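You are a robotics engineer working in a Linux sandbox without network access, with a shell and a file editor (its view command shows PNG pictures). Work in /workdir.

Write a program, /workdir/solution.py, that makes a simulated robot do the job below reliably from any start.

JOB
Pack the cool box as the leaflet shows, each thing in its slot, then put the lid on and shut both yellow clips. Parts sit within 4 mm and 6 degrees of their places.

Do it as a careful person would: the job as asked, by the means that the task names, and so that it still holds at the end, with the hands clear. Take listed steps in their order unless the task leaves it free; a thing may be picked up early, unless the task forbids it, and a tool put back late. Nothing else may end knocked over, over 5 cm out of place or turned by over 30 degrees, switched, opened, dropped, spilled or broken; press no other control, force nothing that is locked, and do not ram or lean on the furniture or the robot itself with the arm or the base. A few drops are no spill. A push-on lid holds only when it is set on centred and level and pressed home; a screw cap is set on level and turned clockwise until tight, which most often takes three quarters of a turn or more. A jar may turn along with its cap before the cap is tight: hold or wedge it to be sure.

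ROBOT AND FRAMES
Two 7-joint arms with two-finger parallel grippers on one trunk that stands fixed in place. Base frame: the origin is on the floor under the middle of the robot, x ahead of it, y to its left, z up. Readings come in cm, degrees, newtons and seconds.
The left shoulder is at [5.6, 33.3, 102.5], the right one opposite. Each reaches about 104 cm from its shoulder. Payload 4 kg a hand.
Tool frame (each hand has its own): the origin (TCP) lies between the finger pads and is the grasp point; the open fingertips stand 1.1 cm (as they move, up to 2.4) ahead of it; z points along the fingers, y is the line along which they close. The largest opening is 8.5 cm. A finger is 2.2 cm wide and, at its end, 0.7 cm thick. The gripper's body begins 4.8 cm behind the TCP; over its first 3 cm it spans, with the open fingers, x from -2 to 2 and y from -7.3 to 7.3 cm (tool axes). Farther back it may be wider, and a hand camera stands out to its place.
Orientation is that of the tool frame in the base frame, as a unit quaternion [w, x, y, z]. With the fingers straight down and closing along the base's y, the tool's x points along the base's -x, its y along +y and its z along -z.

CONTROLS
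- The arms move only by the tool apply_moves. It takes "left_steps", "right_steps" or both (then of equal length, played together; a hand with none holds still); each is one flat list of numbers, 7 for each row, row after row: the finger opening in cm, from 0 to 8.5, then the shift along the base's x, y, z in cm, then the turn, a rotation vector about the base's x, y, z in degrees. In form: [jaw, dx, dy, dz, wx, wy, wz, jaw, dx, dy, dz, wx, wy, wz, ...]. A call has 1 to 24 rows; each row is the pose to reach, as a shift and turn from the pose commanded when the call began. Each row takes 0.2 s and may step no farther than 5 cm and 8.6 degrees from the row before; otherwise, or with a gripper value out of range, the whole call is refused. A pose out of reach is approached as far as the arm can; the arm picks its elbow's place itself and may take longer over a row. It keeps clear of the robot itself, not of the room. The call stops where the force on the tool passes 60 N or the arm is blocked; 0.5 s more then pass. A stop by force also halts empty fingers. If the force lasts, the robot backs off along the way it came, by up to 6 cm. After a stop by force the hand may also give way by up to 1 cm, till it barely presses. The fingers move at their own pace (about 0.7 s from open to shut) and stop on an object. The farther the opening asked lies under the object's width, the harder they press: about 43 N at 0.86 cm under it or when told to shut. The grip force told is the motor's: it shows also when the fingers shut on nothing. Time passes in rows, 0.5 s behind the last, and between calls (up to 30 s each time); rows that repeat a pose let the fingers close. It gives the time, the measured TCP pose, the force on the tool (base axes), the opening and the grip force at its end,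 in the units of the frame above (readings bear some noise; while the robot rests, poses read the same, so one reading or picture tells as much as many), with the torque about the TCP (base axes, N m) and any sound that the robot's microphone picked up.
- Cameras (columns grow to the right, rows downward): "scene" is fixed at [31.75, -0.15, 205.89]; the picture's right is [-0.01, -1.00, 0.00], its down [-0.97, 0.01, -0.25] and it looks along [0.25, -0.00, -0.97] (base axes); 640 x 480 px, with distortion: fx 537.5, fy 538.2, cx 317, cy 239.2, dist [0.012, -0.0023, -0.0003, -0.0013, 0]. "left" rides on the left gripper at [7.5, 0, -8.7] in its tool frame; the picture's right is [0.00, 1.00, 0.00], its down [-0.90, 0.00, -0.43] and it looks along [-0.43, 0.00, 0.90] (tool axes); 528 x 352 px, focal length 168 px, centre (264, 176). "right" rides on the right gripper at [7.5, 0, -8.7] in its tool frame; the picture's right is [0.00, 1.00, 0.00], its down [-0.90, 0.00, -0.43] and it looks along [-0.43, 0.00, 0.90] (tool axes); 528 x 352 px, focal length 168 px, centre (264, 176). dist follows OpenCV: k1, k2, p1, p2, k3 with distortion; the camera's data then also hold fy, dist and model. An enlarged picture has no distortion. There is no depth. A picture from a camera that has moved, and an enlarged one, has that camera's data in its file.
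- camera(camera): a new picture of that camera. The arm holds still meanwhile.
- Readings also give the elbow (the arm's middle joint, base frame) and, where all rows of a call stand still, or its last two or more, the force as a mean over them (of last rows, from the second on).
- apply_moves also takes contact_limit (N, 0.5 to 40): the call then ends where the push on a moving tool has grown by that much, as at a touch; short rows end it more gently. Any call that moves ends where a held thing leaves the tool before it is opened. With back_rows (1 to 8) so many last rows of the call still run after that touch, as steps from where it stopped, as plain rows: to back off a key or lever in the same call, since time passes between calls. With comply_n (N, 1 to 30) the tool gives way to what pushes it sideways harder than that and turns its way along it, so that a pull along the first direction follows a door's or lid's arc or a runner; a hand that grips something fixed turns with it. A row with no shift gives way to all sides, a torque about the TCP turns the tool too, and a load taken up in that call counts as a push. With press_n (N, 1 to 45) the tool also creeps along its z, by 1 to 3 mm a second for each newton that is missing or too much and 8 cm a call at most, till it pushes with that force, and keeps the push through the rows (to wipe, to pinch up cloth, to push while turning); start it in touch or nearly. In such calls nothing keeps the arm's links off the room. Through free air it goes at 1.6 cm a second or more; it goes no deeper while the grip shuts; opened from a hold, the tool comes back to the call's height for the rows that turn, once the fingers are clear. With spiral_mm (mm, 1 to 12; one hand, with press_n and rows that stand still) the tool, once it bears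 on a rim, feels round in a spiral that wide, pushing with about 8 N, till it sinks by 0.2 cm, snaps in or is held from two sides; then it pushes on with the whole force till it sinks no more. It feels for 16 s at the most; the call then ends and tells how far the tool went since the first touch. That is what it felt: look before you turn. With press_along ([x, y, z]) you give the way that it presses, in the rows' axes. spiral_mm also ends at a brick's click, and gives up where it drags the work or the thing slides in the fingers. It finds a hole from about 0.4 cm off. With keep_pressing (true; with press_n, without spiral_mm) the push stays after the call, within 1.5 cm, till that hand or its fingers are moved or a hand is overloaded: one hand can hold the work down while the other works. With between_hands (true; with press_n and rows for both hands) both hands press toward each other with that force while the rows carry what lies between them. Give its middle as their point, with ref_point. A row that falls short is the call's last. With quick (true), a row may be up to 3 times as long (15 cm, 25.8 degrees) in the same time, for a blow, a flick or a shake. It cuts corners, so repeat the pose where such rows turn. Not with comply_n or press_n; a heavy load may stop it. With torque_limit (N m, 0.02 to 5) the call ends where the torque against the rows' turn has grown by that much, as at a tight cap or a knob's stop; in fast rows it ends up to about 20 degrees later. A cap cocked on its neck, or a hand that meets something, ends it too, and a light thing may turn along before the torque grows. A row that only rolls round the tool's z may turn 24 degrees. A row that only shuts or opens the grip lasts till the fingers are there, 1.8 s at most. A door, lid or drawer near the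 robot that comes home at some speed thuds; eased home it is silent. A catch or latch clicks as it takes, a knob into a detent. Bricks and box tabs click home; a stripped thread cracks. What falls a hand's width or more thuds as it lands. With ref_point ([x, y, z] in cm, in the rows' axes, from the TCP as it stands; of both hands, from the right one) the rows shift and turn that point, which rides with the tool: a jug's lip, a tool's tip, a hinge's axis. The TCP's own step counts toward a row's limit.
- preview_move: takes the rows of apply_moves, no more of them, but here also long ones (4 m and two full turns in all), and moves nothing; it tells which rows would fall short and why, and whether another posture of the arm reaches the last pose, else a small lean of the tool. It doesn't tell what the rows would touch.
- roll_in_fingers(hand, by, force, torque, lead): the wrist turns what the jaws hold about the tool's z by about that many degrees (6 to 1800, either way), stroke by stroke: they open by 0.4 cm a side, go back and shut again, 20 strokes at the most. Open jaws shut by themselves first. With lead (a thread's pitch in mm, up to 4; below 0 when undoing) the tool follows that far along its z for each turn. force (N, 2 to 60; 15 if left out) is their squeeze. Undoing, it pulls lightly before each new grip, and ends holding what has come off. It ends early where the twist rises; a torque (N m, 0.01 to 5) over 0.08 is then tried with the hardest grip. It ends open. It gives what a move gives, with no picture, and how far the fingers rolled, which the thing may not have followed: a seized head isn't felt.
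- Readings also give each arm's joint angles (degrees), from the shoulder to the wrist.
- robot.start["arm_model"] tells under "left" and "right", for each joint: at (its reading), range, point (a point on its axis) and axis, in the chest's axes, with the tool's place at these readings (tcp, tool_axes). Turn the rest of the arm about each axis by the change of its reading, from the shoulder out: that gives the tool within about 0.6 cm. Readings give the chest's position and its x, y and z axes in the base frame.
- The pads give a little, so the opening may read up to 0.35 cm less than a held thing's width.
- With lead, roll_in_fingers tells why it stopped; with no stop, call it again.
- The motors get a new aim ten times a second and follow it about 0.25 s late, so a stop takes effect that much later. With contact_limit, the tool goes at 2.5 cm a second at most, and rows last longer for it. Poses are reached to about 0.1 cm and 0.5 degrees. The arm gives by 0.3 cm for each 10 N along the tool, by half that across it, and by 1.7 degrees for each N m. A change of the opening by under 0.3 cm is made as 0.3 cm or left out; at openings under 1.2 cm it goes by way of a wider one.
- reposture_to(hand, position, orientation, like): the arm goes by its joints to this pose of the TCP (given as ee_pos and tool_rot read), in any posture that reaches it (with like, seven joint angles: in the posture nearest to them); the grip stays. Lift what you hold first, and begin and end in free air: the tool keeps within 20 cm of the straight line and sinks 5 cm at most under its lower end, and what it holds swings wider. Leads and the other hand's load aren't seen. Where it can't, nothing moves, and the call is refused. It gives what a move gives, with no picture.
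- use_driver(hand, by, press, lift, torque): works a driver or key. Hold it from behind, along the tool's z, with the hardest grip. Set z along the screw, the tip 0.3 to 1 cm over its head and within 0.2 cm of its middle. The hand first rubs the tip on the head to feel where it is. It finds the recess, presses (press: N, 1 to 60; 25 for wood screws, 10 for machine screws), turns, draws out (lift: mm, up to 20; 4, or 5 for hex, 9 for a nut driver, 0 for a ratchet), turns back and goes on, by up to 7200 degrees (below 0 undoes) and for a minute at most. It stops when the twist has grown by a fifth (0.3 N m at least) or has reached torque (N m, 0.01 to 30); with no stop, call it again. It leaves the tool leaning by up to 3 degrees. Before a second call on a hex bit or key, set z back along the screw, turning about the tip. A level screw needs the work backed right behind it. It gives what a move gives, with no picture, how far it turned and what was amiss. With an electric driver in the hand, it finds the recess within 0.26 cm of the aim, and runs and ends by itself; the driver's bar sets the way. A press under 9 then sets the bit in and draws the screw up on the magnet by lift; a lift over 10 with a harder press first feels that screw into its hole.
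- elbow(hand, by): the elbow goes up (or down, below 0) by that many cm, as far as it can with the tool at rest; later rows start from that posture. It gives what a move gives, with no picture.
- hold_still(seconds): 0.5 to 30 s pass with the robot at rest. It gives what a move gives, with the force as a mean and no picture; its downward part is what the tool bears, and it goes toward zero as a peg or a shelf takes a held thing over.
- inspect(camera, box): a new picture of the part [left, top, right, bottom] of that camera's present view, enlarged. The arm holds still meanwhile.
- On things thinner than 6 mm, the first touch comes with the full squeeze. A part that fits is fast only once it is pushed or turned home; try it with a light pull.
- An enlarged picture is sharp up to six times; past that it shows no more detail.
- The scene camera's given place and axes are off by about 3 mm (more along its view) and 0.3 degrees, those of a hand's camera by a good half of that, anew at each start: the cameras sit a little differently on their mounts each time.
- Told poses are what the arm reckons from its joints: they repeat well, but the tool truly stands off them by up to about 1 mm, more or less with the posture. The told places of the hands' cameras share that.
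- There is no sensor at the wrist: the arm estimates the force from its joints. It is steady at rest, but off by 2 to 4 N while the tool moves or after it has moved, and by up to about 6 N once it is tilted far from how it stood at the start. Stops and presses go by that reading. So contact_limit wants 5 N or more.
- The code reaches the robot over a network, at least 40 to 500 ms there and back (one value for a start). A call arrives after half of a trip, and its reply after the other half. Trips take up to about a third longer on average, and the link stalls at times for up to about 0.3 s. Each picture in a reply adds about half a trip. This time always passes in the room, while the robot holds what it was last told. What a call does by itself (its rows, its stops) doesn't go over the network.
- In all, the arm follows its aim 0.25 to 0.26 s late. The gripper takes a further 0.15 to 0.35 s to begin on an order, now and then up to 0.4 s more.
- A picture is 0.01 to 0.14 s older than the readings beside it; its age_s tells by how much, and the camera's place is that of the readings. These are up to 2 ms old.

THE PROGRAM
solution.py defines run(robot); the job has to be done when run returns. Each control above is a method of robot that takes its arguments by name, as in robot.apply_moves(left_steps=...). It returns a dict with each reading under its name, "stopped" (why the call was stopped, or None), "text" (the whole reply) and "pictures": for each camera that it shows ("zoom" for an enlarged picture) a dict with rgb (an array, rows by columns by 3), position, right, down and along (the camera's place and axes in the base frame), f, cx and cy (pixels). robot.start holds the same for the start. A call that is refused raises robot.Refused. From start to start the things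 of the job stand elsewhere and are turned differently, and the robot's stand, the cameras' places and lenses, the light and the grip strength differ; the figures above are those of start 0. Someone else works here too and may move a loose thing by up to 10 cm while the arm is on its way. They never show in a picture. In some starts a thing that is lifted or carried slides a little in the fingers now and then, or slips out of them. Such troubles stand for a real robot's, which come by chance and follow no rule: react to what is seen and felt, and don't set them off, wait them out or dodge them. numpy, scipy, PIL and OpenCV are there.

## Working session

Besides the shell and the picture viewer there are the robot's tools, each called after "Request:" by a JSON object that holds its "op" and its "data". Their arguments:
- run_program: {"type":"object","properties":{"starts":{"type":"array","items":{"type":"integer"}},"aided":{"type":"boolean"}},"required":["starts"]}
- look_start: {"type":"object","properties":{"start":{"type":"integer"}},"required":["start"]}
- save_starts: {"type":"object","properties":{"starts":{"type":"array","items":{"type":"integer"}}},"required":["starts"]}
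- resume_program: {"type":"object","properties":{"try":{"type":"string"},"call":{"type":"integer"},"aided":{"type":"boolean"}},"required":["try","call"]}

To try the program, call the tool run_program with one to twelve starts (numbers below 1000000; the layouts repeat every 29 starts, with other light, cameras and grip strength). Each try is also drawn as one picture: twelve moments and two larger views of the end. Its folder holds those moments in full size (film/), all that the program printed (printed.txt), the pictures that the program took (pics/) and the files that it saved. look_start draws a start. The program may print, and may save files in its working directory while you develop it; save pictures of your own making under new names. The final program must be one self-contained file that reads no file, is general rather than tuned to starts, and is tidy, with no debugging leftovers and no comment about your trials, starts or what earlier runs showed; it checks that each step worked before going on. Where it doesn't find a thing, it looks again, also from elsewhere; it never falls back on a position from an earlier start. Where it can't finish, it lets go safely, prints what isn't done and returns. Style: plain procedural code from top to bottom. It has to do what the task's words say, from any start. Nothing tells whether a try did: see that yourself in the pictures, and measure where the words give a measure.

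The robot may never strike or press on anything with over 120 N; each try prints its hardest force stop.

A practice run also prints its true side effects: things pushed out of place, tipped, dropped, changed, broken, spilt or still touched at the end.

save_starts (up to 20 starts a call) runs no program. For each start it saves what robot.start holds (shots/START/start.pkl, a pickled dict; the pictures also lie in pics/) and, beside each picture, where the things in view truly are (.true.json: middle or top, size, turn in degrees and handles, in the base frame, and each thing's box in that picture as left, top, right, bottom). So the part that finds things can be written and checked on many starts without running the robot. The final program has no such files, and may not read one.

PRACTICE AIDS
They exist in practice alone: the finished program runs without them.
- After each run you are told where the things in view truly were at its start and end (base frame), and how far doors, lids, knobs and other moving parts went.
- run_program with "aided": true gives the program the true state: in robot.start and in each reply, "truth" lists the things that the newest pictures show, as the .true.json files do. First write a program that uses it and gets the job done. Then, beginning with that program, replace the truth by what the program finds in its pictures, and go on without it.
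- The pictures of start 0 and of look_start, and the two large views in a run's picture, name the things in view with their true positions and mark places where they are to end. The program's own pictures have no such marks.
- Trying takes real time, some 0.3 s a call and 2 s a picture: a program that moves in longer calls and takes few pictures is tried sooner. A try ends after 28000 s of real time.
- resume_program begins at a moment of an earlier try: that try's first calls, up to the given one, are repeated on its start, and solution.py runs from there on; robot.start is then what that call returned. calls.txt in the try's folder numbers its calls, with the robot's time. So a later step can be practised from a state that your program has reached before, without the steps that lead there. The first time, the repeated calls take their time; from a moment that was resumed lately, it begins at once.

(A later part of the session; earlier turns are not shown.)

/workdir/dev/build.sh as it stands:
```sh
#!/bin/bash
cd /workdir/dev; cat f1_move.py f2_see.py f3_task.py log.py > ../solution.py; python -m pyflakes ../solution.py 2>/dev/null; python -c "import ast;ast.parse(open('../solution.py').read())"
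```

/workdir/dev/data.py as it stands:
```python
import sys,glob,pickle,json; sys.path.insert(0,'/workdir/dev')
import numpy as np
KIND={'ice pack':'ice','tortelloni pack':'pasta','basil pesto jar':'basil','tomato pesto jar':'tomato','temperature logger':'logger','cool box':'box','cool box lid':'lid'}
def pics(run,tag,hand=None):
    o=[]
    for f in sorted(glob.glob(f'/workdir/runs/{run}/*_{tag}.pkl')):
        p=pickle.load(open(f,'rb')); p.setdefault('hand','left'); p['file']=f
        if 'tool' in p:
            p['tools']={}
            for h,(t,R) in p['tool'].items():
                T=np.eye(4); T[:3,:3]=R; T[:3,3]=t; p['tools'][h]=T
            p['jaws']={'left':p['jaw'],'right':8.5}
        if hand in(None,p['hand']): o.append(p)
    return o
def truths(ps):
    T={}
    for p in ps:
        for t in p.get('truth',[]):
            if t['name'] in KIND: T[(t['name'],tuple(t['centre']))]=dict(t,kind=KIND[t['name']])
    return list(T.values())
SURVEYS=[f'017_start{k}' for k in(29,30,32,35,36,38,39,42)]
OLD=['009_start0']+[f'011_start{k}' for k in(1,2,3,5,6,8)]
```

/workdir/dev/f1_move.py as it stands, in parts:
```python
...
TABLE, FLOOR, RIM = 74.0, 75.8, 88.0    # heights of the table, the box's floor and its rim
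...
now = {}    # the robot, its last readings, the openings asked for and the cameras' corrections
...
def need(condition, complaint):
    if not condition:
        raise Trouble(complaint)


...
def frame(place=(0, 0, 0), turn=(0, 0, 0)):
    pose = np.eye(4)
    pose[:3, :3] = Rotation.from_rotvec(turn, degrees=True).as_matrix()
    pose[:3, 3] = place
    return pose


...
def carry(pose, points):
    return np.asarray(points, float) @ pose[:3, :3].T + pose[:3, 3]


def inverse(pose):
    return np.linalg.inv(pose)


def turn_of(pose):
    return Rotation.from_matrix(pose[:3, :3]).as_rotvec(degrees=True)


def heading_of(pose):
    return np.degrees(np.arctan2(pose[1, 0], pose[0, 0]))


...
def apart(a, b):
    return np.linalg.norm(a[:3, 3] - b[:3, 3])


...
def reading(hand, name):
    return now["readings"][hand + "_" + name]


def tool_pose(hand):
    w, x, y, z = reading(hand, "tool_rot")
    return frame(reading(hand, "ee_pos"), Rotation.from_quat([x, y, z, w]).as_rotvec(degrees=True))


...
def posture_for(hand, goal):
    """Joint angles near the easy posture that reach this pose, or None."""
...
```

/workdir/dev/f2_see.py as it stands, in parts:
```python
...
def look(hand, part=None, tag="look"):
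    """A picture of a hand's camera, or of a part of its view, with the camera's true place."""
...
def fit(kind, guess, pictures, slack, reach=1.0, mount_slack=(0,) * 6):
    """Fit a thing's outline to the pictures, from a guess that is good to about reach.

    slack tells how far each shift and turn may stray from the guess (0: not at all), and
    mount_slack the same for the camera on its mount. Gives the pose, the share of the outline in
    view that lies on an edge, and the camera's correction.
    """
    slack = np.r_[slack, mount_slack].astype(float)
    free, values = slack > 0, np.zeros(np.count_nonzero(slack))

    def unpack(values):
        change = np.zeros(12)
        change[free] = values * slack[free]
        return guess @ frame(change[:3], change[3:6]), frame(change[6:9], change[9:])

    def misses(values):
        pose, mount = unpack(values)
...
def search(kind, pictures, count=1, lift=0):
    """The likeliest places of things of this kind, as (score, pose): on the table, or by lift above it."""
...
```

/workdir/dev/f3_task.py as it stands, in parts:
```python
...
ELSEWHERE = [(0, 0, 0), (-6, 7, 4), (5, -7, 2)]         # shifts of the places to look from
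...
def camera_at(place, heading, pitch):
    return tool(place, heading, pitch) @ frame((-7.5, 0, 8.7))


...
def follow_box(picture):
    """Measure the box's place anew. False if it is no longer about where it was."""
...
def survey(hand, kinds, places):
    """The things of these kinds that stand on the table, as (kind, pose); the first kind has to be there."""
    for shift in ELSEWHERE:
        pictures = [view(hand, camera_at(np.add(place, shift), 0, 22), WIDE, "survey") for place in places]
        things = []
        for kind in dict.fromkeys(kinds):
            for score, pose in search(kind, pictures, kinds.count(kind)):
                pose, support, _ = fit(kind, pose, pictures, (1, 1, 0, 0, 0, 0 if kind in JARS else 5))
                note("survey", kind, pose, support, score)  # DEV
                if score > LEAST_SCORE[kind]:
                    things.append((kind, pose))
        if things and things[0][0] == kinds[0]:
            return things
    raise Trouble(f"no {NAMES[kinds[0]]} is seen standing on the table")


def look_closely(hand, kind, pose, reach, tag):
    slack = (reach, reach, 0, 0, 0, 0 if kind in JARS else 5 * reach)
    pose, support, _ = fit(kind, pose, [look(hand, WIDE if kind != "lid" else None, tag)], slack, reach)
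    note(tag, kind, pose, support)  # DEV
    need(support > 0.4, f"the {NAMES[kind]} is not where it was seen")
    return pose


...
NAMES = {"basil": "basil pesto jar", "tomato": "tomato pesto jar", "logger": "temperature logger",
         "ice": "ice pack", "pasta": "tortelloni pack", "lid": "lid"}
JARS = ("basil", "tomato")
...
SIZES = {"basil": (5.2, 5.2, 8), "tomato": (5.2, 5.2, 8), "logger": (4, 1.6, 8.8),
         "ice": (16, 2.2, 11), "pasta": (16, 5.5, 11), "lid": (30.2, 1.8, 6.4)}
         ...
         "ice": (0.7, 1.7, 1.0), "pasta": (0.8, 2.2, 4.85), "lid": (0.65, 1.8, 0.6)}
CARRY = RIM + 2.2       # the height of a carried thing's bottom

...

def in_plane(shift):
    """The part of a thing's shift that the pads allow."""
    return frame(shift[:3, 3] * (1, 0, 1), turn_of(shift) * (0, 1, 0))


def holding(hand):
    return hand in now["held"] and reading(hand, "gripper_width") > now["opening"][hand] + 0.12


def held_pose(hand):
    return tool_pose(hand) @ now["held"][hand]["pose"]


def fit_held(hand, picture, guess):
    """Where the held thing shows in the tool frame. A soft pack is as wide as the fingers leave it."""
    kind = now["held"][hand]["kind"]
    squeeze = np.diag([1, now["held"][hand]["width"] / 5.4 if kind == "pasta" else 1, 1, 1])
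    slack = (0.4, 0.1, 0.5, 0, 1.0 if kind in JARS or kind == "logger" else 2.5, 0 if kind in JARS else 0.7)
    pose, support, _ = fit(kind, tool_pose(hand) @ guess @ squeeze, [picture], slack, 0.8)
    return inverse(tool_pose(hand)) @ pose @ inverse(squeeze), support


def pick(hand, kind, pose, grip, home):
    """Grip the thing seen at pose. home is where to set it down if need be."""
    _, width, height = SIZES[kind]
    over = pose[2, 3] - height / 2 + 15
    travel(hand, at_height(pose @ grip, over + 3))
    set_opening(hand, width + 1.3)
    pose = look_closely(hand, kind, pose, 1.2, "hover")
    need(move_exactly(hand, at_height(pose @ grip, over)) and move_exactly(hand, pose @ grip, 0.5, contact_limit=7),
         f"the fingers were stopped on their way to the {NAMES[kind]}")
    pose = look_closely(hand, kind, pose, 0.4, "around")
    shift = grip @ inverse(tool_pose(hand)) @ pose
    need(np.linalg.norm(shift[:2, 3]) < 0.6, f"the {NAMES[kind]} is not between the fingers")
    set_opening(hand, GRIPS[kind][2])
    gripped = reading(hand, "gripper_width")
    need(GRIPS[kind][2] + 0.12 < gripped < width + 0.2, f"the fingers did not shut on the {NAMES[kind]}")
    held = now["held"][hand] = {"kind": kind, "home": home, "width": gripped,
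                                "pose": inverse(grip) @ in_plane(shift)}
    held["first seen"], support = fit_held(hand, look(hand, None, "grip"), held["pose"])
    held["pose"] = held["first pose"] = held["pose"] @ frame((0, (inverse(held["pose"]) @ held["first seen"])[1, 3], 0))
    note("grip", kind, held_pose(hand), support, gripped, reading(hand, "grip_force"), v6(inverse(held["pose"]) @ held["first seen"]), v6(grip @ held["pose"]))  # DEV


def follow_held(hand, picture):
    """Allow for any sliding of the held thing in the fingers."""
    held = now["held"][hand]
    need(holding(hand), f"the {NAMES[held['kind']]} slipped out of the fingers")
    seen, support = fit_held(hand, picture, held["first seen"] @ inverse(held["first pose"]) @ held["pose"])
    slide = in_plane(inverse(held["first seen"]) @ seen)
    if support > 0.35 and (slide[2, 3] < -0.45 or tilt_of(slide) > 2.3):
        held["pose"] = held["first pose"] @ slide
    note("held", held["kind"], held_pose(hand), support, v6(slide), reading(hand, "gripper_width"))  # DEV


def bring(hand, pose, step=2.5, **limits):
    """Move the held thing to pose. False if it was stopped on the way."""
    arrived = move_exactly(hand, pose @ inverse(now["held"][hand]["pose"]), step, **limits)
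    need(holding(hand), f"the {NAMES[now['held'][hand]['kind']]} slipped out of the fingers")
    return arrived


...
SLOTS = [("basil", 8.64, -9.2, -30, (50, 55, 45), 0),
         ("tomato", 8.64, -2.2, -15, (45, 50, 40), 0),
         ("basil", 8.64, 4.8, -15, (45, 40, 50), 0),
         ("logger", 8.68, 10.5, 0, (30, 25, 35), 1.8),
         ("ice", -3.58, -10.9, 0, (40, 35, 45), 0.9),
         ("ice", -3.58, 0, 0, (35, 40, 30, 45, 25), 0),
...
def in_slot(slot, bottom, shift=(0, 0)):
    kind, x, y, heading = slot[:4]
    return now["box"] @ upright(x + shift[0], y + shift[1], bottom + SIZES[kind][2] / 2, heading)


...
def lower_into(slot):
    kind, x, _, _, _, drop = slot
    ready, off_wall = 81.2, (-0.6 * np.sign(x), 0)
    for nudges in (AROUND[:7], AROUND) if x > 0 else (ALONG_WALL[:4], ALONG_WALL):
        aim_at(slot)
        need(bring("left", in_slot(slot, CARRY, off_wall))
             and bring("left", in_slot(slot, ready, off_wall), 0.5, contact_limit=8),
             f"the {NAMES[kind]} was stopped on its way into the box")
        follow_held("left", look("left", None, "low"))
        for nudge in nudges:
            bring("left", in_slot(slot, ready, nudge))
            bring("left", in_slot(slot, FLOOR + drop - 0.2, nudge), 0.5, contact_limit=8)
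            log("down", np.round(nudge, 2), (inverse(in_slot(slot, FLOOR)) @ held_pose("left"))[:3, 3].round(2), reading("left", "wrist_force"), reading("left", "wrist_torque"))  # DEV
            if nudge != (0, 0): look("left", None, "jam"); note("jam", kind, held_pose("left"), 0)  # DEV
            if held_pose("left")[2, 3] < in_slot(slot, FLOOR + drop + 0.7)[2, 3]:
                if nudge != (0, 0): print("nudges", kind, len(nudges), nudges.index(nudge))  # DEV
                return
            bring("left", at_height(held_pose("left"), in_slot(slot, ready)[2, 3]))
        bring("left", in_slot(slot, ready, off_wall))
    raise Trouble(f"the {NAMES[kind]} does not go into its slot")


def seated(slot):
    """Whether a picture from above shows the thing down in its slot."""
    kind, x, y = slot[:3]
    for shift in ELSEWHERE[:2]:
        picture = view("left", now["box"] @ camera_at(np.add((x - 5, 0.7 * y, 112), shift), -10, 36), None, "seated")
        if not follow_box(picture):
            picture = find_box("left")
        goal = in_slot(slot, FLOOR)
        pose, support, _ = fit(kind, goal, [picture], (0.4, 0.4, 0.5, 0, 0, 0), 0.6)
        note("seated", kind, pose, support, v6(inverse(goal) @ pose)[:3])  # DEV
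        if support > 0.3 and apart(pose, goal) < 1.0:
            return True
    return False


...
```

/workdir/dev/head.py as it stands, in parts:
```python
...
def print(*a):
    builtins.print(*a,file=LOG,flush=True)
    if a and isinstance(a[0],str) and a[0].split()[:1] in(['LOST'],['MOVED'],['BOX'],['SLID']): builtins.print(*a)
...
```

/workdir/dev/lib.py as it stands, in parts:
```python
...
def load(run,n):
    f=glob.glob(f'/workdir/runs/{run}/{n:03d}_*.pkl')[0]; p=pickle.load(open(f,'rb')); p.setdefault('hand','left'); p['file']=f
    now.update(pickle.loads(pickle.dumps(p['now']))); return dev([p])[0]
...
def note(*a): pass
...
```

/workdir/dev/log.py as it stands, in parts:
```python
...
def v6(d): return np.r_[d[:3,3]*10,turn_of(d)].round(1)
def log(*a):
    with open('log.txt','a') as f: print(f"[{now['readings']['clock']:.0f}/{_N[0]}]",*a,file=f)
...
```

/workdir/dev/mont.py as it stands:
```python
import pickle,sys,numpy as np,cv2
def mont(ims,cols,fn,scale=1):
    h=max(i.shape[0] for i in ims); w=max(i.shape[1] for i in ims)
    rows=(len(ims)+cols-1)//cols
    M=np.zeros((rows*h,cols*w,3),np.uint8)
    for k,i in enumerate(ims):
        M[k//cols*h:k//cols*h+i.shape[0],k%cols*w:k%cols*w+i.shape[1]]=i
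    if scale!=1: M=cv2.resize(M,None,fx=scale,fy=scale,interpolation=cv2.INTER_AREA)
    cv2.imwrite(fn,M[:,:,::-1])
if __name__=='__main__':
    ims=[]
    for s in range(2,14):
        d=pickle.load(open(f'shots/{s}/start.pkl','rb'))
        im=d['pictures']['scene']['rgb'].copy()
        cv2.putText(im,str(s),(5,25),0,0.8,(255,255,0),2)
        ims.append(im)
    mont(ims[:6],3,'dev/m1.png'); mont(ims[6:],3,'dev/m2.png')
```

```bash
cd /workdir/runs; ls | tail -30 | tr '\n' ' '; echo; head -12 022_start101/log.txt | cut -c1-330; head -8 022_start101/calls.txt | cut -c1-300; grep -h "left the tool" */log.txt | cut -c1-220; echo; grep -B8 -A6 "TROUBLE" 022_start62/log.txt | cut -c1-260
```

```text
020_start0 020_start1 020_start12 020_start2 020_start6 020_start8 021_start58 021_start61 021_start62 021_start63 021_start64 021_start65 021_start67 021_start68 021_start69 021_start70 021_start71 021_start72 022_start100 022_start101 022_start61 022_start62 022_start71 022_start72 022_start88 022_start89 022_start92 022_start95 022_start96 022_start97 
[13/0]    move left [ 2.3 -4.7  0.7 -4.6  0.4 26.2] {}  ['left hand out of reach, approached as far as the arm can: row 1 (row 1: joint 1 at its end (1 is at the shoulder); short by 0.4 cm and 2.0 degrees)'] [59.04, 2.78, 109.74] [175.2, -49.6, 90.4, 65.7, 65.5, 90.9, -31.3]
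[13/0] TROUBLE the left hand did not get to [ 61.  -1. 110.]
[20/2]   find box 1.00 err [ 1.  -2.3  2.4] yaw 0.7 tilt 0.0/0
[24/3]   cal box 1.00 err [ 1.2 -1.7  0. ] yaw 0.6 tilt 0.0/0 [0.   0.   2.07] [-0.05 -0.    0.  ]
[24/3] DONE measure the cool box with the left camera
[33/6]   survey basil 0.75 err [2.3 1.5 0. ] yaw -9.0 tilt 0.0/0 0.97
[33/6]   survey basil 0.55 err [4.9 4.3 0. ] yaw -6.0 tilt 0.0/0 0.97
[33/6]   survey tomato 0.65 err [3.4 1.1 0. ] yaw -5.0 tilt 0.0/0 0.98
[33/6]   survey logger 0.84 err [ 2.5 -0.2  0. ] yaw 1.7 tilt 0.0/0 0.94
[33/6]   survey ice 0.81 err [4.  1.4 0. ] yaw 1.0 tilt 0.0/0 0.96
[33/6]   survey ice 0.89 err [ 0.8 -1.7  0. ] yaw 0.4 tilt 0.0/0 0.87
[33/6]   survey ice 0.86 err [ 1.4 -2.1  0. ] yaw -0.3 tilt 0.0/0 0.86
1 6.3 s reposture_to
2 11.9 s apply_moves
3 12.8 s apply_moves
4 12.9 s camera
5 19.9 s reposture_to
6 20.1 s inspect
7 23.2 s reposture_to
8 24.2 s apply_moves
STOP stopped in row 8 (left hand): the held thing left the tool; the commanded pose is now the measured one
   45.6 [52.14, 22.07, 97.64] [-52.7, 26.3, -70.8, 135.2, -33.3, -17.2, 56.5] [-1.4, 0.9, -0.4] 4.03 stopped in row 8 (left hand): the held thing left the tool; the commanded pose is now the measured one []
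LOST basil pesto jar stopped in row 8 (left hand): the held thing left the tool; the commanded pose is now the measured one
STOP stopped in row 13 (left hand): the held thing left the tool; the commanded pose is now the measured one
[1074/118]    move left [  0.   -0.1 -16.7  -0.    0.1   0.2] {'contact_limit': 8} stopped in row 6 (left hand): the held thing left the tool; the comman [] [74.19, 28.74, 93.6] [5.6, 36.9, 3.3, 83.8, -3.8, 28.3, 2.5]
[50/8]    move left [ 0.   0.  16.2 -0.  -0.  -0. ] {} stopped in row 6 (left hand): the held thing left the tool; the comman [] [55.57, 19.56, 88.69] [30.5, 27.0, 15.2, 134.0, -0.1, -25.0, -9.6]
[489/53]    move left [ 0.   0.  16.2  0.   0.   0. ] {} stopped in row 5 (left hand): the held thing left the tool; the comman [] [61.88, 30.77, 90.1] [-34.3, 53.1, -39.0, 72.4, -4.8, 66.2, 99.4]

[170/23]   survey ice 0.94 err [-0.4  0.3  0. ] yaw 0.3 tilt 0.0/0 0.96
[170/23]   survey ice 0.81 err [-1.7 -0.5  0. ] yaw 0.6 tilt 0.0/0 0.89
[170/23]   survey ice 0.93 err [-0.4  1.2  0. ] yaw 0.5 tilt 0.0/0 0.89
[170/23]   survey pasta 0.89 err [-2.1  0.7  0. ] yaw 0.2 tilt 0.0/90 1.06
[170/23]   survey pasta 0.88 err [-1.8  0.3  0. ] yaw 0.2 tilt 0.0/90 1.06
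[170/23] grip basil -1.0 0.0 [56.2 16.4 78. ] -25 45
[180/24]   hover basil 0.97 err [-1.   0.1  0. ] yaw -14.0 tilt 0.0/0
[186/24]    move left [ 0.1 -0.  -7.2 -0.1  0.5  0.2] {'contact_limit': 7} stopped in row 16 (left hand): the force on the tool changed by as muc [] [55.19, 16.95, 84.05] [-0.7, 37.2, -17.6, 133.6, 1.6, -33.3, 14.0]
[186/24] TROUBLE the fingers were stopped on their way to the basil pesto jar
[195/26]   follow box 1.00 err [-0.4  0.6  0. ] yaw -0.3 tilt 0.0/0
[195/26]   seated basil 0.00 err [-37.9 136.   -0. ] yaw -10.3 tilt 0.0/0 [-0.  0.  0.]
[196/27]   follow box 1.00 err [-0.5  1.2  0. ] yaw -0.3 tilt 0.0/0
[196/27]   seated basil 0.00 err [-38.2 136.6  -0. ] yaw -10.3 tilt 0.0/0 [0. 0. 0.]
[203/30]   survey basil 0.70 err [-1.2  1.2  0. ] yaw 11.0 tilt 0.0/0 0.93
[203/30]   survey logger 0.91 err [ 0.5 -0.6  0. ] yaw 0.6 tilt 0.0/0 0.9
```

```bash
cd /workdir/runs; python3 - <<'E'
import glob,re,numpy as np,collections
H=collections.defaultdict(list)
for f in glob.glob('02[12]_start*/log.txt'):
    L=open(f).read().split('\n'); slot=1; last=None
    for l in L:
        m=re.search(r' down \[.*?\] \[(.*?)\]',l)
        if m and 'lid' not in l: last=float(m.group(1).split()[2])
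        m=re.search(r'DONE pack slot (\d)',l)
        if m: H[int(m.group(1))].append(last)
for k in sorted(H): print(k,sorted(H[k]))
E
```

```text
1 [-0.08, -0.04, 0.0, 0.0, -0.0, 0.01, 0.01, 0.02, 0.02, 0.03, 0.04, 0.04, 0.04, 0.05, 0.08, 0.1, 0.1, 0.19, 0.19, 0.25]
2 [-0.08, -0.06, -0.02, -0.02, -0.02, -0.02, -0.02, -0.01, -0.0, 0.02, 0.03, 0.03, 0.04, 0.05, 0.05, 0.07, 0.07, 0.08, 0.2, 0.26]
3 [-0.02, -0.01, -0.01, 0.01, 0.02, 0.02, 0.03, 0.03, 0.03, 0.03, 0.04, 0.04, 0.05, 0.05, 0.07, 0.08, 0.09, 0.14, 0.21, 0.38]
4 [1.42, 1.5, 1.51, 1.52, 1.55, 1.57, 1.57, 1.58, 1.58, 1.59, 1.59, 1.6, 1.6, 1.61, 1.62, 1.62, 1.64, 1.76, 1.76, 2.5]
5 [0.56, 0.59, 0.6, 0.62, 0.62, 0.65, 0.65, 0.66, 0.66, 0.67, 0.67, 0.67, 0.68, 0.7, 0.71, 0.72, 0.75, 0.76, 0.8, 1.19]
6 [-0.13, -0.07, -0.02, -0.01, -0.01, -0.01, -0.0, 0.01, 0.01, 0.01, 0.02, 0.02, 0.03, 0.03, 0.03, 0.03, 0.06, 0.12, 0.12, 0.51]
7 [0.38, 0.44, 0.44, 0.44, 0.45, 0.45, 0.45, 0.46, 0.47, 0.47, 0.48, 0.49, 0.49, 0.49, 0.5, 0.51, 0.52, 0.54, 0.63]
8 [-0.22, 0.01, 0.03, 0.03, 0.04, 0.04, 0.05, 0.06, 0.06, 0.08, 0.1, 0.1, 0.12, 0.12, 0.14, 0.15, 0.16, 0.55, 0.57]
9 [0.01, 0.01, 0.02, 0.03, 0.04, 0.04, 0.04, 0.05, 0.05, 0.06, 0.06, 0.07, 0.07, 0.08, 0.08, 0.09, 0.11, 0.13, 0.35]
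```

```bash
cd /workdir/dev; ls ../runs/022_start62/*scene*; python3 - <<'E'
from lib import *
p=pickle.load(open(glob.glob('/workdir/runs/022_start62/025_scene.pkl')[0],'rb'))
cv2.imwrite('m1.png',cv2.resize(p['rgb'][100:400,100:450,::-1],None,fx=3,fy=3))
print(p['now']['box'][:3,3],heading_of(p['now']['box']))
for t in p['truth']: print(t['name'],t['centre'],t['yaw'])
E
sed -n '/hover basil 0.97/,+22p' ../runs/022_start62/log.txt | cut -c1-200; ls ../shots
```

```text
../runs/022_start62/025_scene.pkl
[67.66 -4.72  0.  ] -0.24994042692616342
cool box [67.7, -4.8, 81.0] -90.0
ice pack [78.7, 20.1, 79.5] -85.0
ice pack [77.3, 46.9, 79.5] -106.0
ice pack [63.2, 26.4, 79.5] 7.0
tortelloni pack [76.9, 29.6, 79.5] -92.0
tortelloni pack [76.1, 38.2, 79.5] -87.0
basil pesto jar [56.4, 22.1, 78.0] -101.0
tomato pesto jar [76.3, -6.9, 79.8] -61.0
basil pesto jar [76.4, -14.1, 79.8] -95.0
temperature logger [60.4, 41.7, 78.4] 173.0
cool box lid [68.1, -38.4, 77.2] 9.0
[37/6]   hover basil 0.97 err [-1.1 -0.7  0. ] yaw -25.0 tilt 0.0/0
[44/7]   around basil 0.93 err [-0.7 -0.2  0. ] yaw -25.0 tilt 0.0/0
[46/8]   grip basil 0.85 err [-0.8  0.   0.1] yaw -24.6 tilt 0.0/0 5.13 27.4 [-0.2  0.   0.8  0.  -0.1 -0. ] [ 0.6  0.8 -0.3  0.   0.   0. ]
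[61/9]   held basil 0.91 err [-1.3  0.8 -0.1] yaw -24.5 tilt 0.2/0 [-0.  -0.   1.   0.   0.1  0. ] 5.13
[61/9]   follow box 1.00 err [0.2 1.  0. ] yaw -0.2 tilt 0.0/0
[72/10]   held basil 0.79 err [-1.4  0.9  0.3] yaw -24.4 tilt 0.3/0 [ 0.6 -0.  -0.   0.  -0.   0. ] 5.13
[80/10] down [0 0] [0.06 0.07 0.  ] [0.4, 2.6, 3.2] [-0.46, -0.38, -0.22]
[91/11]   follow box 0.94 err [-0.5  1.   0. ] yaw -0.2 tilt 0.0/0
[91/11]   seated basil 0.81 err [-1.   0.5  2.8] yaw -25.2 tilt 0.0/0 [0.6 0.7 2.8]
[91/11] DONE pack slot 1 (basil pesto jar)
[100/14]   survey tomato 0.63 err [ 0.3 -0.8  0. ] yaw -5.0 tilt 0.0/0 0.99
[100/14]   survey basil 0.72 err [-0.3 -0.7  0. ] yaw 11.0 tilt 0.0/0 0.83
[100/14]   survey logger 0.91 err [-0.  -0.4  0. ] yaw 0.4 tilt 0.0/0 0.9
[100/14]   survey ice 0.97 err [-0.3  0.3  0. ] yaw 0.4 tilt 0.0/0 0.96
[100/14]   survey ice 0.80 err [-1.7 -0.3  0. ] yaw 0.8 tilt 0.0/0 0.9
[100/14]   survey ice 0.94 err [-0.3  1.4  0. ] yaw 0.4 tilt 0.0/0 0.89
[100/14]   survey pasta 0.91 err [-1.7  0.6  0. ] yaw 0.2 tilt 0.0/90 1.07
[100/14]   survey pasta 0.87 err [-2.   0.9  0. ] yaw 0.2 tilt 0.0/90 1.06
[100/14] grip tomato -0.97 0.0 [52.9 25.1 78. ] -40 45
[110/15]   hover tomato 0.98 err [-0.4  0.2  0. ] yaw -45.0 tilt 0.0/0
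[119/16]   around tomato 0.78 err [ 0.1 -0.   0. ] yaw -45.0 tilt 0.0/0
[121/17]   grip tomato 0.92 err [ 0.7 -0.2  0.2] yaw 45.0 tilt 0.1/0 5.17 28.2 [ 0.1  0.  -1.7  0.   0.3  0. ] [ 0.7  0.5 -0.4  0.   0.   0. ]
[132/18]   held tomato 0.96 err [-0.1  1.   0.4] yaw -44.2 tilt 0.3/0 [-0.8  0.   1.  -0.  -0.1  0. ] 5.17
[180/24]   hover basil 0.97 err [-1.   0.1  0. ] yaw -14.0 tilt 0.0/0
[186/24]    move left [ 0.1 -0.  -7.2 -0.1  0.5  0.2] {'contact_limit': 7} stopped in row 16 (left hand): the force on the tool changed by as muc [] [55.19, 16.95, 84.05] [-0.7, 37.2, -17.6, 133.6, 1.
[186/24] TROUBLE the fingers were stopped on their way to the basil pesto jar
[195/26]   follow box 1.00 err [-0.4  0.6  0. ] yaw -0.3 tilt 0.0/0
[195/26]   seated basil 0.00 err [-37.9 136.   -0. ] yaw -10.3 tilt 0.0/0 [-0.  0.  0.]
[196/27]   follow box 1.00 err [-0.5  1.2  0. ] yaw -0.3 tilt 0.0/0
[196/27]   seated basil 0.00 err [-38.2 136.6  -0. ] yaw -10.3 tilt 0.0/0 [0. 0. 0.]
[203/30]   survey basil 0.70 err [-1.2  1.2  0. ] yaw 11.0 tilt 0.0/0 0.93
[203/30]   survey logger 0.91 err [ 0.5 -0.6  0. ] yaw 0.6 tilt 0.0/0 0.9
[203/30]   survey ice 0.90 err [-0.3  0.2  0. ] yaw 0.2 tilt 0.0/0 0.96
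[203/30]   survey ice 0.82 err [-1.8 -0.7  0. ] yaw 1.0 tilt 0.0/0 0.9
[203/30]   survey ice 0.94 err [-0.4  1.2  0. ] yaw 0.4 tilt 0.0/0 0.89
[203/30]   survey pasta 0.82 err [-2.5  0.9  0. ] yaw 0.1 tilt 0.0/90 1.07
[203/30]   survey pasta 0.92 err [-1.9  0.5  0. ] yaw 0.2 tilt 0.0/90 1.07
[203/30] grip basil -1.0 0.0 [56.5 22.2 78. ] -25 45
[214/31]   hover basil 0.95 err [-0.9  0.4  0. ] yaw -14.0 tilt 0.0/0
[223/32]   around basil 0.73 err [-0.3  0.7  0. ] yaw -14.0 tilt 0.0/0
[225/33]   grip basil 0.88 err [-0.5  0.9  0.4] yaw -14.2 tilt 0.1/0 5.07 27.4 [ 0.6  0.  -1.3  0.   0.2  0. ] [ 0.7  0.6 -0.5  0.  -0.1  0. ]
[235/34]   held basil 0.94 err [-0.5  1.1 -0.5] yaw -15.0 tilt 0.3/0 [-0.9  0.   1.2  0.  -0.2  0. ] 5.07
[235/34]   follow box 0.99 err [0.2 0.8 0. ] yaw -0.1 tilt 0.0/0
[247/35]   held basil 0.94 err [-0.4  0.4  0.1] yaw -14.9 tilt 0.1/0 [-0.8  0.   1.1  0.  -0.3  0. ] 5.07
[255/35] down [0 0] [ 0.06 -0.02  0.03] [-2.1, 2.3, 6.3] [-0.47, -0.01, -0.26]
[265/36]   follow box 1.00 err [-0.2  0.8  0. ] yaw -0.3 tilt 0.0/0
0
1
10
11
12
13
14
2
3
4
5
6
7
8
9Traceback (most recent call last):
  File "<stdin>", line 5, in <module>
KeyError: 'yaw'
```

View /workdir/dev/m1.png

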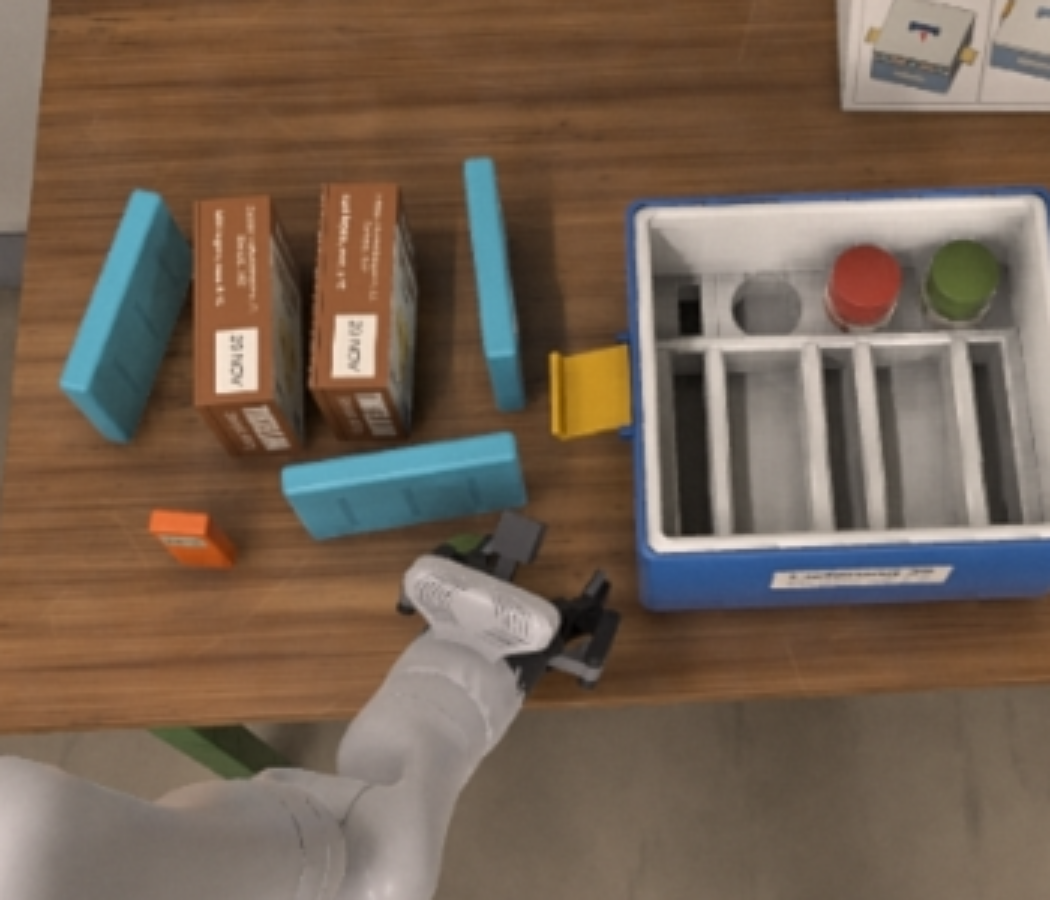

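Request:
{"op": "save_starts", "data": {"starts": [101]}}

```text
shots/101: start.pkl, pics/000_scene.true.json, pics/000_right.true.json, pics/000_left.true.json
```

```bash
cd /workdir/dev; python3 - <<'E'
from lib import *
import types
for s in list(range(15))+[101]:
    st=pickle.load(open(f'/workdir/shots/{s}/start.pkl','rb'))
    now['robot']=types.SimpleNamespace(start=st); now['readings']=st
    goal=camera_at((65,-2,121),-10,20)
    print(s,st['left_ee_pos'],st['left_joint angles'],'|',st['right_ee_pos'],st['right_joint angles'])
print(posture_for('left',goal), st['arm_model']['left']['range'])
E
```

```text
0 [26.22, 61.04, 111.04] [-55.1, 4.5, -0.8, 90.0, 0.1, 85.6, -125.1] | [43.97, -13.47, 108.19] [-0.4, 20.1, -40.0, 80.2, 12.8, 84.2, 140.8]
1 [45.05, 30.43, 109.02] [-46.0, 39.4, -95.4, 84.6, 39.6, 97.6, 135.2] | [44.82, -10.14, 106.33] [12.7, 21.6, -26.5, 78.9, 9.6, 81.6, 141.1]
2 [38.95, 24.41, 111.41] [122.6, -20.0, 85.5, 91.8, 19.9, 89.8, 142.7] | [45.5, -6.38, 108.04] [24.7, 23.7, -14.7, 71.0, 5.8, 86.1, 141.3]
3 [49.75, 34.75, 106.36] [39.3, 26.0, 65.4, 83.5, -23.6, 85.4, -154.2] | [37.35, -4.65, 106.79] [33.7, 16.0, -11.3, 84.0, 3.3, 80.2, 134.9]
4 [26.56, 61.16, 106.71] [-58.3, 5.8, -4.7, 96.5, 0.5, 77.7, -126.5] | [37.25, -5.15, 104.78] [33.4, 16.1, -10.8, 87.5, 3.1, 76.7, 135.4]
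5 [44.49, 31.25, 106.21] [-48.8, 39.5, -94.1, 90.0, 39.4, 92.6, 135.6] | [44.05, -13.14, 109.83] [5.1, 18.9, -32.5, 77.1, 10.1, 86.9, 143.2]
6 [45.06, 30.47, 110.95] [-45.5, 38.8, -96.4, 81.4, 39.3, 100.6, 135.8] | [44.37, -11.86, 106.05] [4.1, 21.7, -36.3, 81.4, 12.8, 81.1, 139.5]
7 [51.4, 35.88, 103.04] [27.9, 25.1, 48.5, 84.7, -19.0, 78.6, -158.3] | [45.1, -9.0, 103.45] [13.5, 23.8, -27.2, 81.3, 10.9, 77.5, 138.9]
8 [46.37, 28.26, 106.2] [-39.9, 30.4, -75.6, 86.4, 29.4, 85.9, 144.2] | [45.53, -6.8, 107.03] [23.5, 23.5, -15.8, 73.2, 6.4, 84.1, 141.2]
9 [49.93, 38.01, 107.3] [27.8, 22.4, 52.1, 81.0, -17.6, 84.9, -156.3] | [37.31, -4.81, 107.26] [35.1, 15.7, -9.1, 83.4, 2.5, 81.2, 135.7]
10 [48.95, 36.18, 102.45] [34.3, 23.8, 56.8, 90.4, -20.3, 76.8, -155.1] | [45.43, -7.01, 105.23] [19.7, 24.2, -21.4, 76.3, 8.8, 81.0, 139.1]
11 [38.96, 24.45, 112.57] [-47.1, 27.0, -95.4, 86.6, 27.0, 95.4, 133.5] | [43.79, -13.91, 107.7] [-0.6, 19.6, -39.2, 81.6, 12.3, 83.1, 141.6]
12 [26.1, 61.29, 111.54] [-55.1, 4.5, -0.2, 89.0, -0.1, 86.4, -125.3] | [37.36, -4.5, 103.68] [35.7, 17.0, -8.7, 88.1, 2.7, 75.1, 135.3]
13 [46.48, 37.22, 105.8] [44.6, 25.2, 76.0, 90.1, -24.5, 84.0, -147.2] | [44.64, -11.15, 108.27] [12.5, 20.1, -25.0, 77.1, 8.3, 84.5, 142.9]
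14 [45.99, 28.92, 102.0] [-42.0, 34.7, -78.8, 93.0, 34.4, 81.3, 139.7] | [53.36, -10.42, 102.51] [8.0, 34.4, -32.9, 68.0, 18.0, 82.4, 141.4]
101 [46.1, 28.84, 106.04] [132.1, -38.8, 86.7, 90.5, 38.8, 91.6, 135.0] | [37.35, -4.44, 112.29] [41.7, 15.1, -0.6, 74.7, 0.2, 90.2, 137.7]
[ 36.09  34.36   0.35  51.74   8.64  75.92 -26.61] [[-175.0, 175.0], [-126.0, 126.0], [-175.0, 175.0], [2.0, 145.0], [-175.0, 175.0], [-117.0, 117.0], [-175.0, 175.0]]
```

```bash
cd /workdir/runs; grep -l "left the tool" */*.txt; f=$(grep -l "LOST basil" */*.txt | head -1); grep -B8 -A10 "LOST basil" $f | cut -c1-200; ls | wc -l; for d in 022_start100 022_start89; do grep -A3 "left the tool" $d/log.txt | cut -c1-200; done
```

```text
011_start6/log.txt
011_start6/printed.txt
012_start8/log.txt
020_start6/log.txt
022_start100/log.txt
022_start89/log.txt
   40.3 [52.14, 22.2, 81.7] [-35.1, 61.7, -53.6, 143.1, -14.6, -55.9, 58.2] [-1.8, 0.6, -1.4] 6.85 None []
   42.6 [52.1, 22.19, 81.66] [-35.0, 61.8, -53.6, 143.2, -14.5, -56.0, 58.2] [-1.8, 0.6, -1.3] 5.15 None []
grip 25.1
   INHAND grip [-1.94  0.02  3.38] (-92.0, 0) 5.15 [-1.8, 0.6, -1.3]
STOP stopped in row 8 (left hand): the held thing left the tool; the commanded pose is now the measured one
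   45.6 [52.14, 22.07, 97.64] [-52.7, 26.3, -70.8, 135.2, -33.3, -17.2, 56.5] [-1.4, 0.9, -0.4] 4.03 stopped in row 8 (left hand): the held thing left the tool; the commanded pose is now the measured 
SLID basil pesto jar lift [-12.18   1.67  10.35] 0
   INHAND lift [-14.12   1.69  13.73] (-86.0, 0) 4.03 [-1.4, 0.9, -0.4]
LOST basil pesto jar stopped in row 8 (left hand): the held thing left the tool; the commanded pose is now the measured one
64
[50/8]    move left [ 0.   0.  16.2 -0.  -0.  -0. ] {} stopped in row 6 (left hand): the held thing left the tool; the comman [] [55.57, 19.56, 88.69] [30.5, 27.0, 15.2, 134.0, -0.1, -25.0, -9.6]
[50/8] TROUBLE the basil pesto jar slipped out of the fingers
[60/10]   follow box 0.91 err [0.8 1.3 0. ] yaw -0.3 tilt 0.0/0
[60/10]   seated basil 0.00 err [ 335.1 -149.3   18. ] yaw -41.3 tilt 0.0/0 [0. 0. 0.]
[489/53]    move left [ 0.   0.  16.2  0.   0.   0. ] {} stopped in row 5 (left hand): the held thing left the tool; the comman [] [61.88, 30.77, 90.1] [-34.3, 53.1, -39.0, 72.4, -4.8, 66.2, 99.4]
[489/53] TROUBLE the ice pack slipped out of the fingers
[506/55]   follow box 0.99 err [-0.6  2.3  0. ] yaw -0.1 tilt 0.0/0
[506/55]   seated ice 0.00 err [ -0.8 112.1  -0. ] yaw 0.9 tilt 0.0/0 [0. 0. 0.]
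```

```bash
cd /workdir/runs; grep -B6 -A8 "left the tool" 012_start8/log.txt | cut -c1-220; echo ....; grep -B6 -A6 "left the tool" 020_start6/log.txt | cut -c1-220; ls 011_start6 011_start6/film | head -60; cat 011_start6/calls.txt | head -20
```

```text
  bottom 75.70472010345033 [-1.5, -1.0, -2.3]
   INHAND down [  0.32 -39.75   8.18] [74.0, 85.0] 5.24 0.0 [-1.5, -1.0, -2.3]
  PLACED (array([ 1.11, 34.14, 79.5 ]), [74.0, 85.0])
grip 4.8 5.36
   INHAND grip [-2.62  0.02  4.26] [74.0, 85.0] 5.36 4.8 [-0.5, -1.6, -0.7]
   INHAND lift [-2.89 -0.01  5.02] [88.7, 100.6] 5.32 4.1 [-0.1, -1.0, -6.6]
STOP stopped in row 13 (left hand): the held thing left the tool; the commanded pose is now the measured one
   INHAND entry [-2.91 -7.51 10.83] [83.9, 95.8] 5.24 0.0 [-0.8, -0.5, -1.1]
low [ 1.76 17.15 89.9 ] [83.9, 95.8]
STOP stopped in row 7 (left hand): the force on the tool changed by as much as was asked; the commanded pose now lies on the row's line, as far along as the tool got
  bottom 79.07472010345033 [-2.0, -0.8, -0.5]
   INHAND down [  4.86 -11.74   3.05] [84.1, 95.5] 5.2 0.1 [-2.0, -0.8, -0.5]
  PLACED (array([ 1.96, 17.19, 89.8 ]), [84.1, 95.5])
jump left [45, 45, 110] [-12.  -0.  11. 101.  -9.  62.  26.] 0.0
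   352.8 [44.99, 45.01, 110.03] [-10.1, -0.4, 12.9, 100.3, -8.5, 62.0, 25.9] [-0.8, -1.7, -0.2] 5.8 None []
....
[1042/115] down [0.14 0.24] [0.09 0.27 3.69] [-2.4, 0.6, -1.8] [-0.2, -0.31, -0.47]
[1042/116]   jam pasta 0.00 err [-5.6 -0.   5.9] yaw 0.2 tilt 0.3/90
[1052/116]    move left [-0.   0.  -5.6 -0.  -0.2 -0.2] {'contact_limit': 8} stopped in row 9 (left hand): the force on the tool changed by as much [] [64.04, 0.8, 90.15] [54.5, 46.0, 25.8, 76.3, 10.8, 43.4, -63.9]
[1052/116] down [ 0.14 -0.24] [ 0.12 -0.29  3.79] [-1.4, 2.5, -2.3] [0.05, -0.02, -0.51]
[1052/117]   jam pasta 0.00 err [-4.7 -0.6  6.9] yaw -1.8 tilt 0.3/90
[1057/117] TROUBLE the tortelloni pack does not go into its slot
[1074/118]    move left [  0.   -0.1 -16.7  -0.    0.1   0.2] {'contact_limit': 8} stopped in row 6 (left hand): the held thing left the tool; the comman [] [74.19, 28.74, 93.6] [5.6, 36.9, 3.3, 83.8, -3.8, 28.3, 2.5]
[1082/119]   follow box 1.00 err [ 2.4 -1.7  0. ] yaw 0.3 tilt 0.0/0
[1082/119]   seated pasta 0.00 err [ -0.  108.3  -0. ] yaw -35.7 tilt 0.0/90 [ 0. -0.  0.]
[1092/122]   survey pasta 0.72 err [0.2 0.2 0. ] yaw 0.8 tilt 0.0/90 1.07
[1092/122] grip pasta -0.96 0.0 [75.7 28.7 79.5] -3 35
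[1100/123]   hover pasta 0.89 err [ 0.8 -0.3  0. ] yaw 0.9 tilt 0.0/90
[1110/124]   around pasta 0.71 err [ 0.3 -0.3  0. ] yaw 0.4 tilt 0.0/90
011_start6:
001_scene.pkl
002_survey.pkl
003_survey.pkl
004_survey.pkl
005_hover.pkl
006_grip.pkl
007_lift.pkl
008_lost.pkl
calls.txt
film
film.png
log.txt
pics
printed.txt
solution.py

011_start6/film:
00_0s.png
01_7s.png
02_14s.png
03_14s.png
04_20s.png
05_28s.png
06_28s.png
07_33s.png
08_39s.png
09_46s.png
10_46s.png
11_47s.png
1 6.5 s reposture_to
2 13.7 s reposture_to
3 14.0 s camera
4 17.6 s apply_moves
5 17.9 s camera
6 19.8 s apply_moves
7 20.2 s camera
8 24.1 s apply_moves
9 24.5 s camera
10 28.2 s apply_moves
11 30.0 s apply_moves
12 31.8 s apply_moves
13 32.9 s apply_moves
14 33.3 s camera
15 38.1 s apply_moves
16 39.1 s apply_moves
17 40.3 s apply_moves
18 42.6 s apply_moves
19 43.0 s inspect
20 45.6 s apply_moves
```

```bash
cd /workdir/dev; python3 - <<'E'
s=open('f3_task.py').read()
a=s.index('def fit_held('); b=s.index('def pick(')
s=s[:a]+'''def fit_held(hand, picture, guess, slack):
    """Where the held thing shows in the tool frame. A soft pack is as wide as the fingers leave it."""
    kind = now["held"][hand]["kind"]
    squeeze = np.diag([1, now["held"][hand]["width"] / 5.4 if kind == "pasta" else 1, 1, 1])
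    pose, support, _ = fit(kind, tool_pose(hand) @ guess @ squeeze, [picture], turnable(kind, slack), 0.8)
    return inverse(tool_pose(hand)) @ pose @ inverse(squeeze), support


'''+s[b:]
s=s.replace('''    held["first seen"], support = fit_held(hand, look(hand, None, "grip"), held["pose"])
''','''    slack = (0.4, 0.1, 0.5, 0, 2.5 if SIZES[kind][0] > 10 else 1, 0.7)
    held["first seen"], support = fit_held(hand, look(hand, None, "grip"), held["pose"], slack)
''')
a=s.index('def follow_held('); b=s.index('def bring(')
s=s[:a]+'''def follow_held(hand, picture):
    """Allow for the held thing's sliding down between the fingers."""
    held = now["held"][hand]
    need(holding(hand), f"the {NAMES[held['kind']]} slipped out of the fingers")
    fits = [fit_held(hand, picture, held["first seen"] @ frame((0, 0, -way)), (0.05, 0.1, 1, 0.3, 0.7, 0.7))
            for way in (0, 1, 2)]
    seen, support = max(fits, key=lambda result: result[1])
    slide = (inverse(held["first seen"]) @ seen)[2, 3]
    if support > 0.35:
        held["pose"] = held["first pose"] @ frame((0, 0, slide if slide < -0.3 else 0))
    note("held", held["kind"], held_pose(hand), support, v6(inverse(held["first seen"]) @ seen), reading(hand, "gripper_width"))  # DEV


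'''+s[b:]
s=s.replace('''def in_plane(shift):
    """The part of a thing's shift that the pads allow."""
    return frame(shift[:3, 3] * (1, 0, 1), turn_of(shift) * (0, 1, 0))


''','')
s=s.replace('''inverse(grip) @ in_plane(shift)}''','''inverse(grip) @ frame(shift[:3, 3] * (1, 0, 1), turn_of(shift) * (0, 1, 0))}''')
s=s.replace('turnable(kind, slack)','slack')
s=s.replace("(1, 1, 0, 0, 0, 0 if kind in JARS else 5))","(1, 1, 0, 0, 0, 5))")
s=s.replace("slack = (reach, reach, 0, 0, 0, 0 if kind in JARS else 5 * reach)","slack = (reach, reach, 0, 0, 0, 5 * reach)")
s=s.replace("CARRY = RIM + 2.2 ","CARRY = RIM + 2.8 ")
s=s.replace("in_slot(slot, FLOOR + drop + 0.7)[2, 3]","in_slot(slot, FLOOR + max(1.4, drop + 0.3))[2, 3]")
s=s.replace("if support > 0.3 and apart(pose, goal) < 1.0:","if support > 0.47 and apart(pose, goal) < 1.0:")
open('f3_task.py','w').write(s)
s=open('f2_see.py').read()
s=s.replace('''    slack = np.r_[slack, mount_slack].astype(float)
''','''    slack = np.r_[slack[:5], 0 if kind in JARS else slack[5], mount_slack].astype(float)
''')
open('f2_see.py','w').write(s)
E
grep -n "JARS" f*.py | grep -v 020; cd ../runs; python3 - <<'E'
import glob,re,numpy as np,collections
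H=collections.defaultdict(list)
for f in glob.glob('02[12]_start*/log.txt'):
    for l in open(f):
        m=re.search(r' seated (\w+) ([\d.]+) err \[(.*?)\].*\[(.*?)\]$',l.strip())
        if m:
            e=np.array(m.group(3).split(),float); d=np.array(m.group(4).split(),float)
            H[m.group(1)].append((float(m.group(2)),np.linalg.norm(e[:2])<8,d[2],e[2]))
for k in H:
    print(k,'true',sorted(x[0] for x in H[k] if x[1])[:12],'false',sorted(x[0] for x in H[k] if not x[1])[-6:],'dz',np.percentile([x[2] for x in H[k] if x[1]],[0,5,50,95,100]).round(1))
E
```

```text
f2_see.py:159:    slack = np.r_[slack[:5], 0 if kind in JARS else slack[5], mount_slack].astype(float)
f3_task.py:80:JARS = ("basil", "tomato")
f3_task.py:121:        headings = np.arange(-85, 66, 15) if kind in JARS else heading_of(pose) + np.array([0, 180])
basil true [0.73, 0.74, 0.78, 0.79, 0.81, 0.81, 0.82, 0.82, 0.83, 0.84, 0.85, 0.85] false [0.0, 0.0, 0.0, 0.0, 0.0, 0.04] dz [-1.1 -0.3  4.1  6.4  7. ]
tomato true [0.84, 0.89, 0.9, 0.92, 0.93, 0.93, 0.93, 0.97, 0.97, 0.97, 0.97, 0.98] false [] dz [-0.3  0.8  2.2  4.5  4.7]
logger true [0.65, 0.67, 0.7, 0.72, 0.72, 0.78, 0.79, 0.8, 0.82, 0.87, 0.87, 0.87] false [0.41] dz [-5.5 -5.   1.3  4.   5.4]
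ice true [0.53, 0.67, 0.72, 0.72, 0.75, 0.77, 0.77, 0.78, 0.78, 0.78, 0.78, 0.79] false [0.0, 0.0, 0.0, 0.0, 0.0, 0.0] dz [-5.2 -3.4 -1.7  2.4 11.7]
pasta true [0.62, 0.62, 0.62, 0.66, 0.67, 0.67, 0.68, 0.68, 0.68, 0.69, 0.7, 0.7] false [] dz [-5.8 -1.6  2.8 10.8 10.9]
```

```bash
cd /workdir/dev; cat > t_seat.py <<'E'
from lib import *
import os
R=[]
for r in sorted(glob.glob('/workdir/runs/02[12]_start*')):
    for f in sorted(glob.glob(r+'/*_seated.pkl')):
        p=load(os.path.basename(r),int(os.path.basename(f)[:3]))
        follow_box(p); T=truths([p['src']])
        # slot this view is for: camera position
        c=carry(inverse(now['box']),p['eye'][:3,3])
        for i,slot in enumerate(SLOTS):
            kind,x,y=slot[:3]
            if not any(np.linalg.norm(c[:2]-np.add((x-5,0.7*y),s[:2]))<1.5 for s in ELSEWHERE[:2]): continue
            goal=in_slot(slot,FLOOR)
            there=any(t['kind']==kind and np.linalg.norm(np.array(t['centre'])-goal[:3,3])<0.8 for t in T)
            out=[]
            for slack,reach in (((0.4,0.4,0.5,0,0,0),0.6),((0.15,0.15,0.3,0,0,1),0.5),((0.15,0.15,0.15,0,0,1),0.4)):
                pose,s,_=fit(kind,goal,[p],slack,reach); out+=[s,apart(pose,goal)]
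            R.append((kind,there,out,f[14:]))
for k in ('basil','tomato','logger','ice','pasta'):
    for there in (True,False):
        S=np.array([x[2] for x in R if x[0]==k and x[1]==there])
        if len(S): print(k,there,len(S),'min',S.min(0),'max',S.max(0))
for x in R:
    if x[1] and (x[2][0]<0.6 or x[2][1]>0.8): print(x[0],np.round(x[2],2),x[3])
E
python3 t_seat.py
```

```text
basil True 40 min [0.73 0.13 0.76 0.08 0.76 0.05] max [1.   0.72 0.99 0.44 0.99 0.22]
basil False 8 min [0. 0. 0. 0. 0. 0.] max [0.04 0.19 0.04 0.1  0.04 0.1 ]
tomato True 20 min [0.84 0.08 0.83 0.08 0.82 0.08] max [1.   0.48 1.   0.33 1.   0.18]
logger True 19 min [0.65 0.09 0.62 0.04 0.62 0.03] max [0.94 0.58 0.94 0.28 0.94 0.15]
logger False 1 min [0.41 0.34 0.41 0.28 0.41 0.26] max [0.41 0.34 0.41 0.28 0.41 0.26]
ice True 60 min [0.53 0.04 0.48 0.04 0.47 0.02] max [1.   1.19 0.96 0.31 0.97 0.2 ]
ice False 12 min [0. 0. 0. 0. 0. 0.] max [0. 0. 0. 0. 0. 0.]
pasta True 44 min [0.62 0.11 0.58 0.09 0.55 0.07] max [1.   1.14 0.96 0.66 0.96 0.3 ]
pasta [0.82 1.11 0.58 0.22 0.65 0.15] 021_start58/074_seated.pkl
pasta [0.82 1.14 0.82 0.66 0.55 0.23] 021_start58/084_seated.pkl
pasta [0.88 1.04 0.61 0.14 0.91 0.07] 021_start63/076_seated.pkl
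pasta [0.84 0.85 0.72 0.32 0.62 0.18] 021_start65/088_seated.pkl
pasta [0.83 1.05 0.73 0.49 0.63 0.26] 022_start101/085_seated.pkl
pasta [0.83 0.91 0.88 0.42 0.65 0.23] 022_start71/084_seated.pkl
pasta [0.83 1.07 0.75 0.43 0.63 0.23] 022_start92/088_seated.pkl
pasta [0.87 0.85 0.88 0.27 0.75 0.21] 022_start95/074_seated.pkl
ice [0.8  1.19 0.76 0.17 0.79 0.11] 022_start96/047_seated.pkl
ice [0.52 0.49 0.48 0.12 0.48 0.11] 022_start96/048_seated.pkl
pasta [0.86 1.12 0.62 0.21 0.62 0.17] 022_start96/075_seated.pkl
```

```bash
cd /workdir/dev; sed -i 's/support > 0.47 and apart(pose, goal) < 1.0/support > 0.47 and apart(pose, goal) < 1.4/' f3_task.py; cat build.sh; sh build.sh; python3 -c "import ast;ast.parse(open('/workdir/solution.py').read())"; python3 -m pyflakes /workdir/solution.py 2>&1 | head
```

```text
#!/bin/bash
cd /workdir/dev; cat f1_move.py f2_see.py f3_task.py log.py > ../solution.py; python -m pyflakes ../solution.py 2>/dev/null; python -c "import ast;ast.parse(open('../solution.py').read())"
python3.13: No module named pyflakes
```

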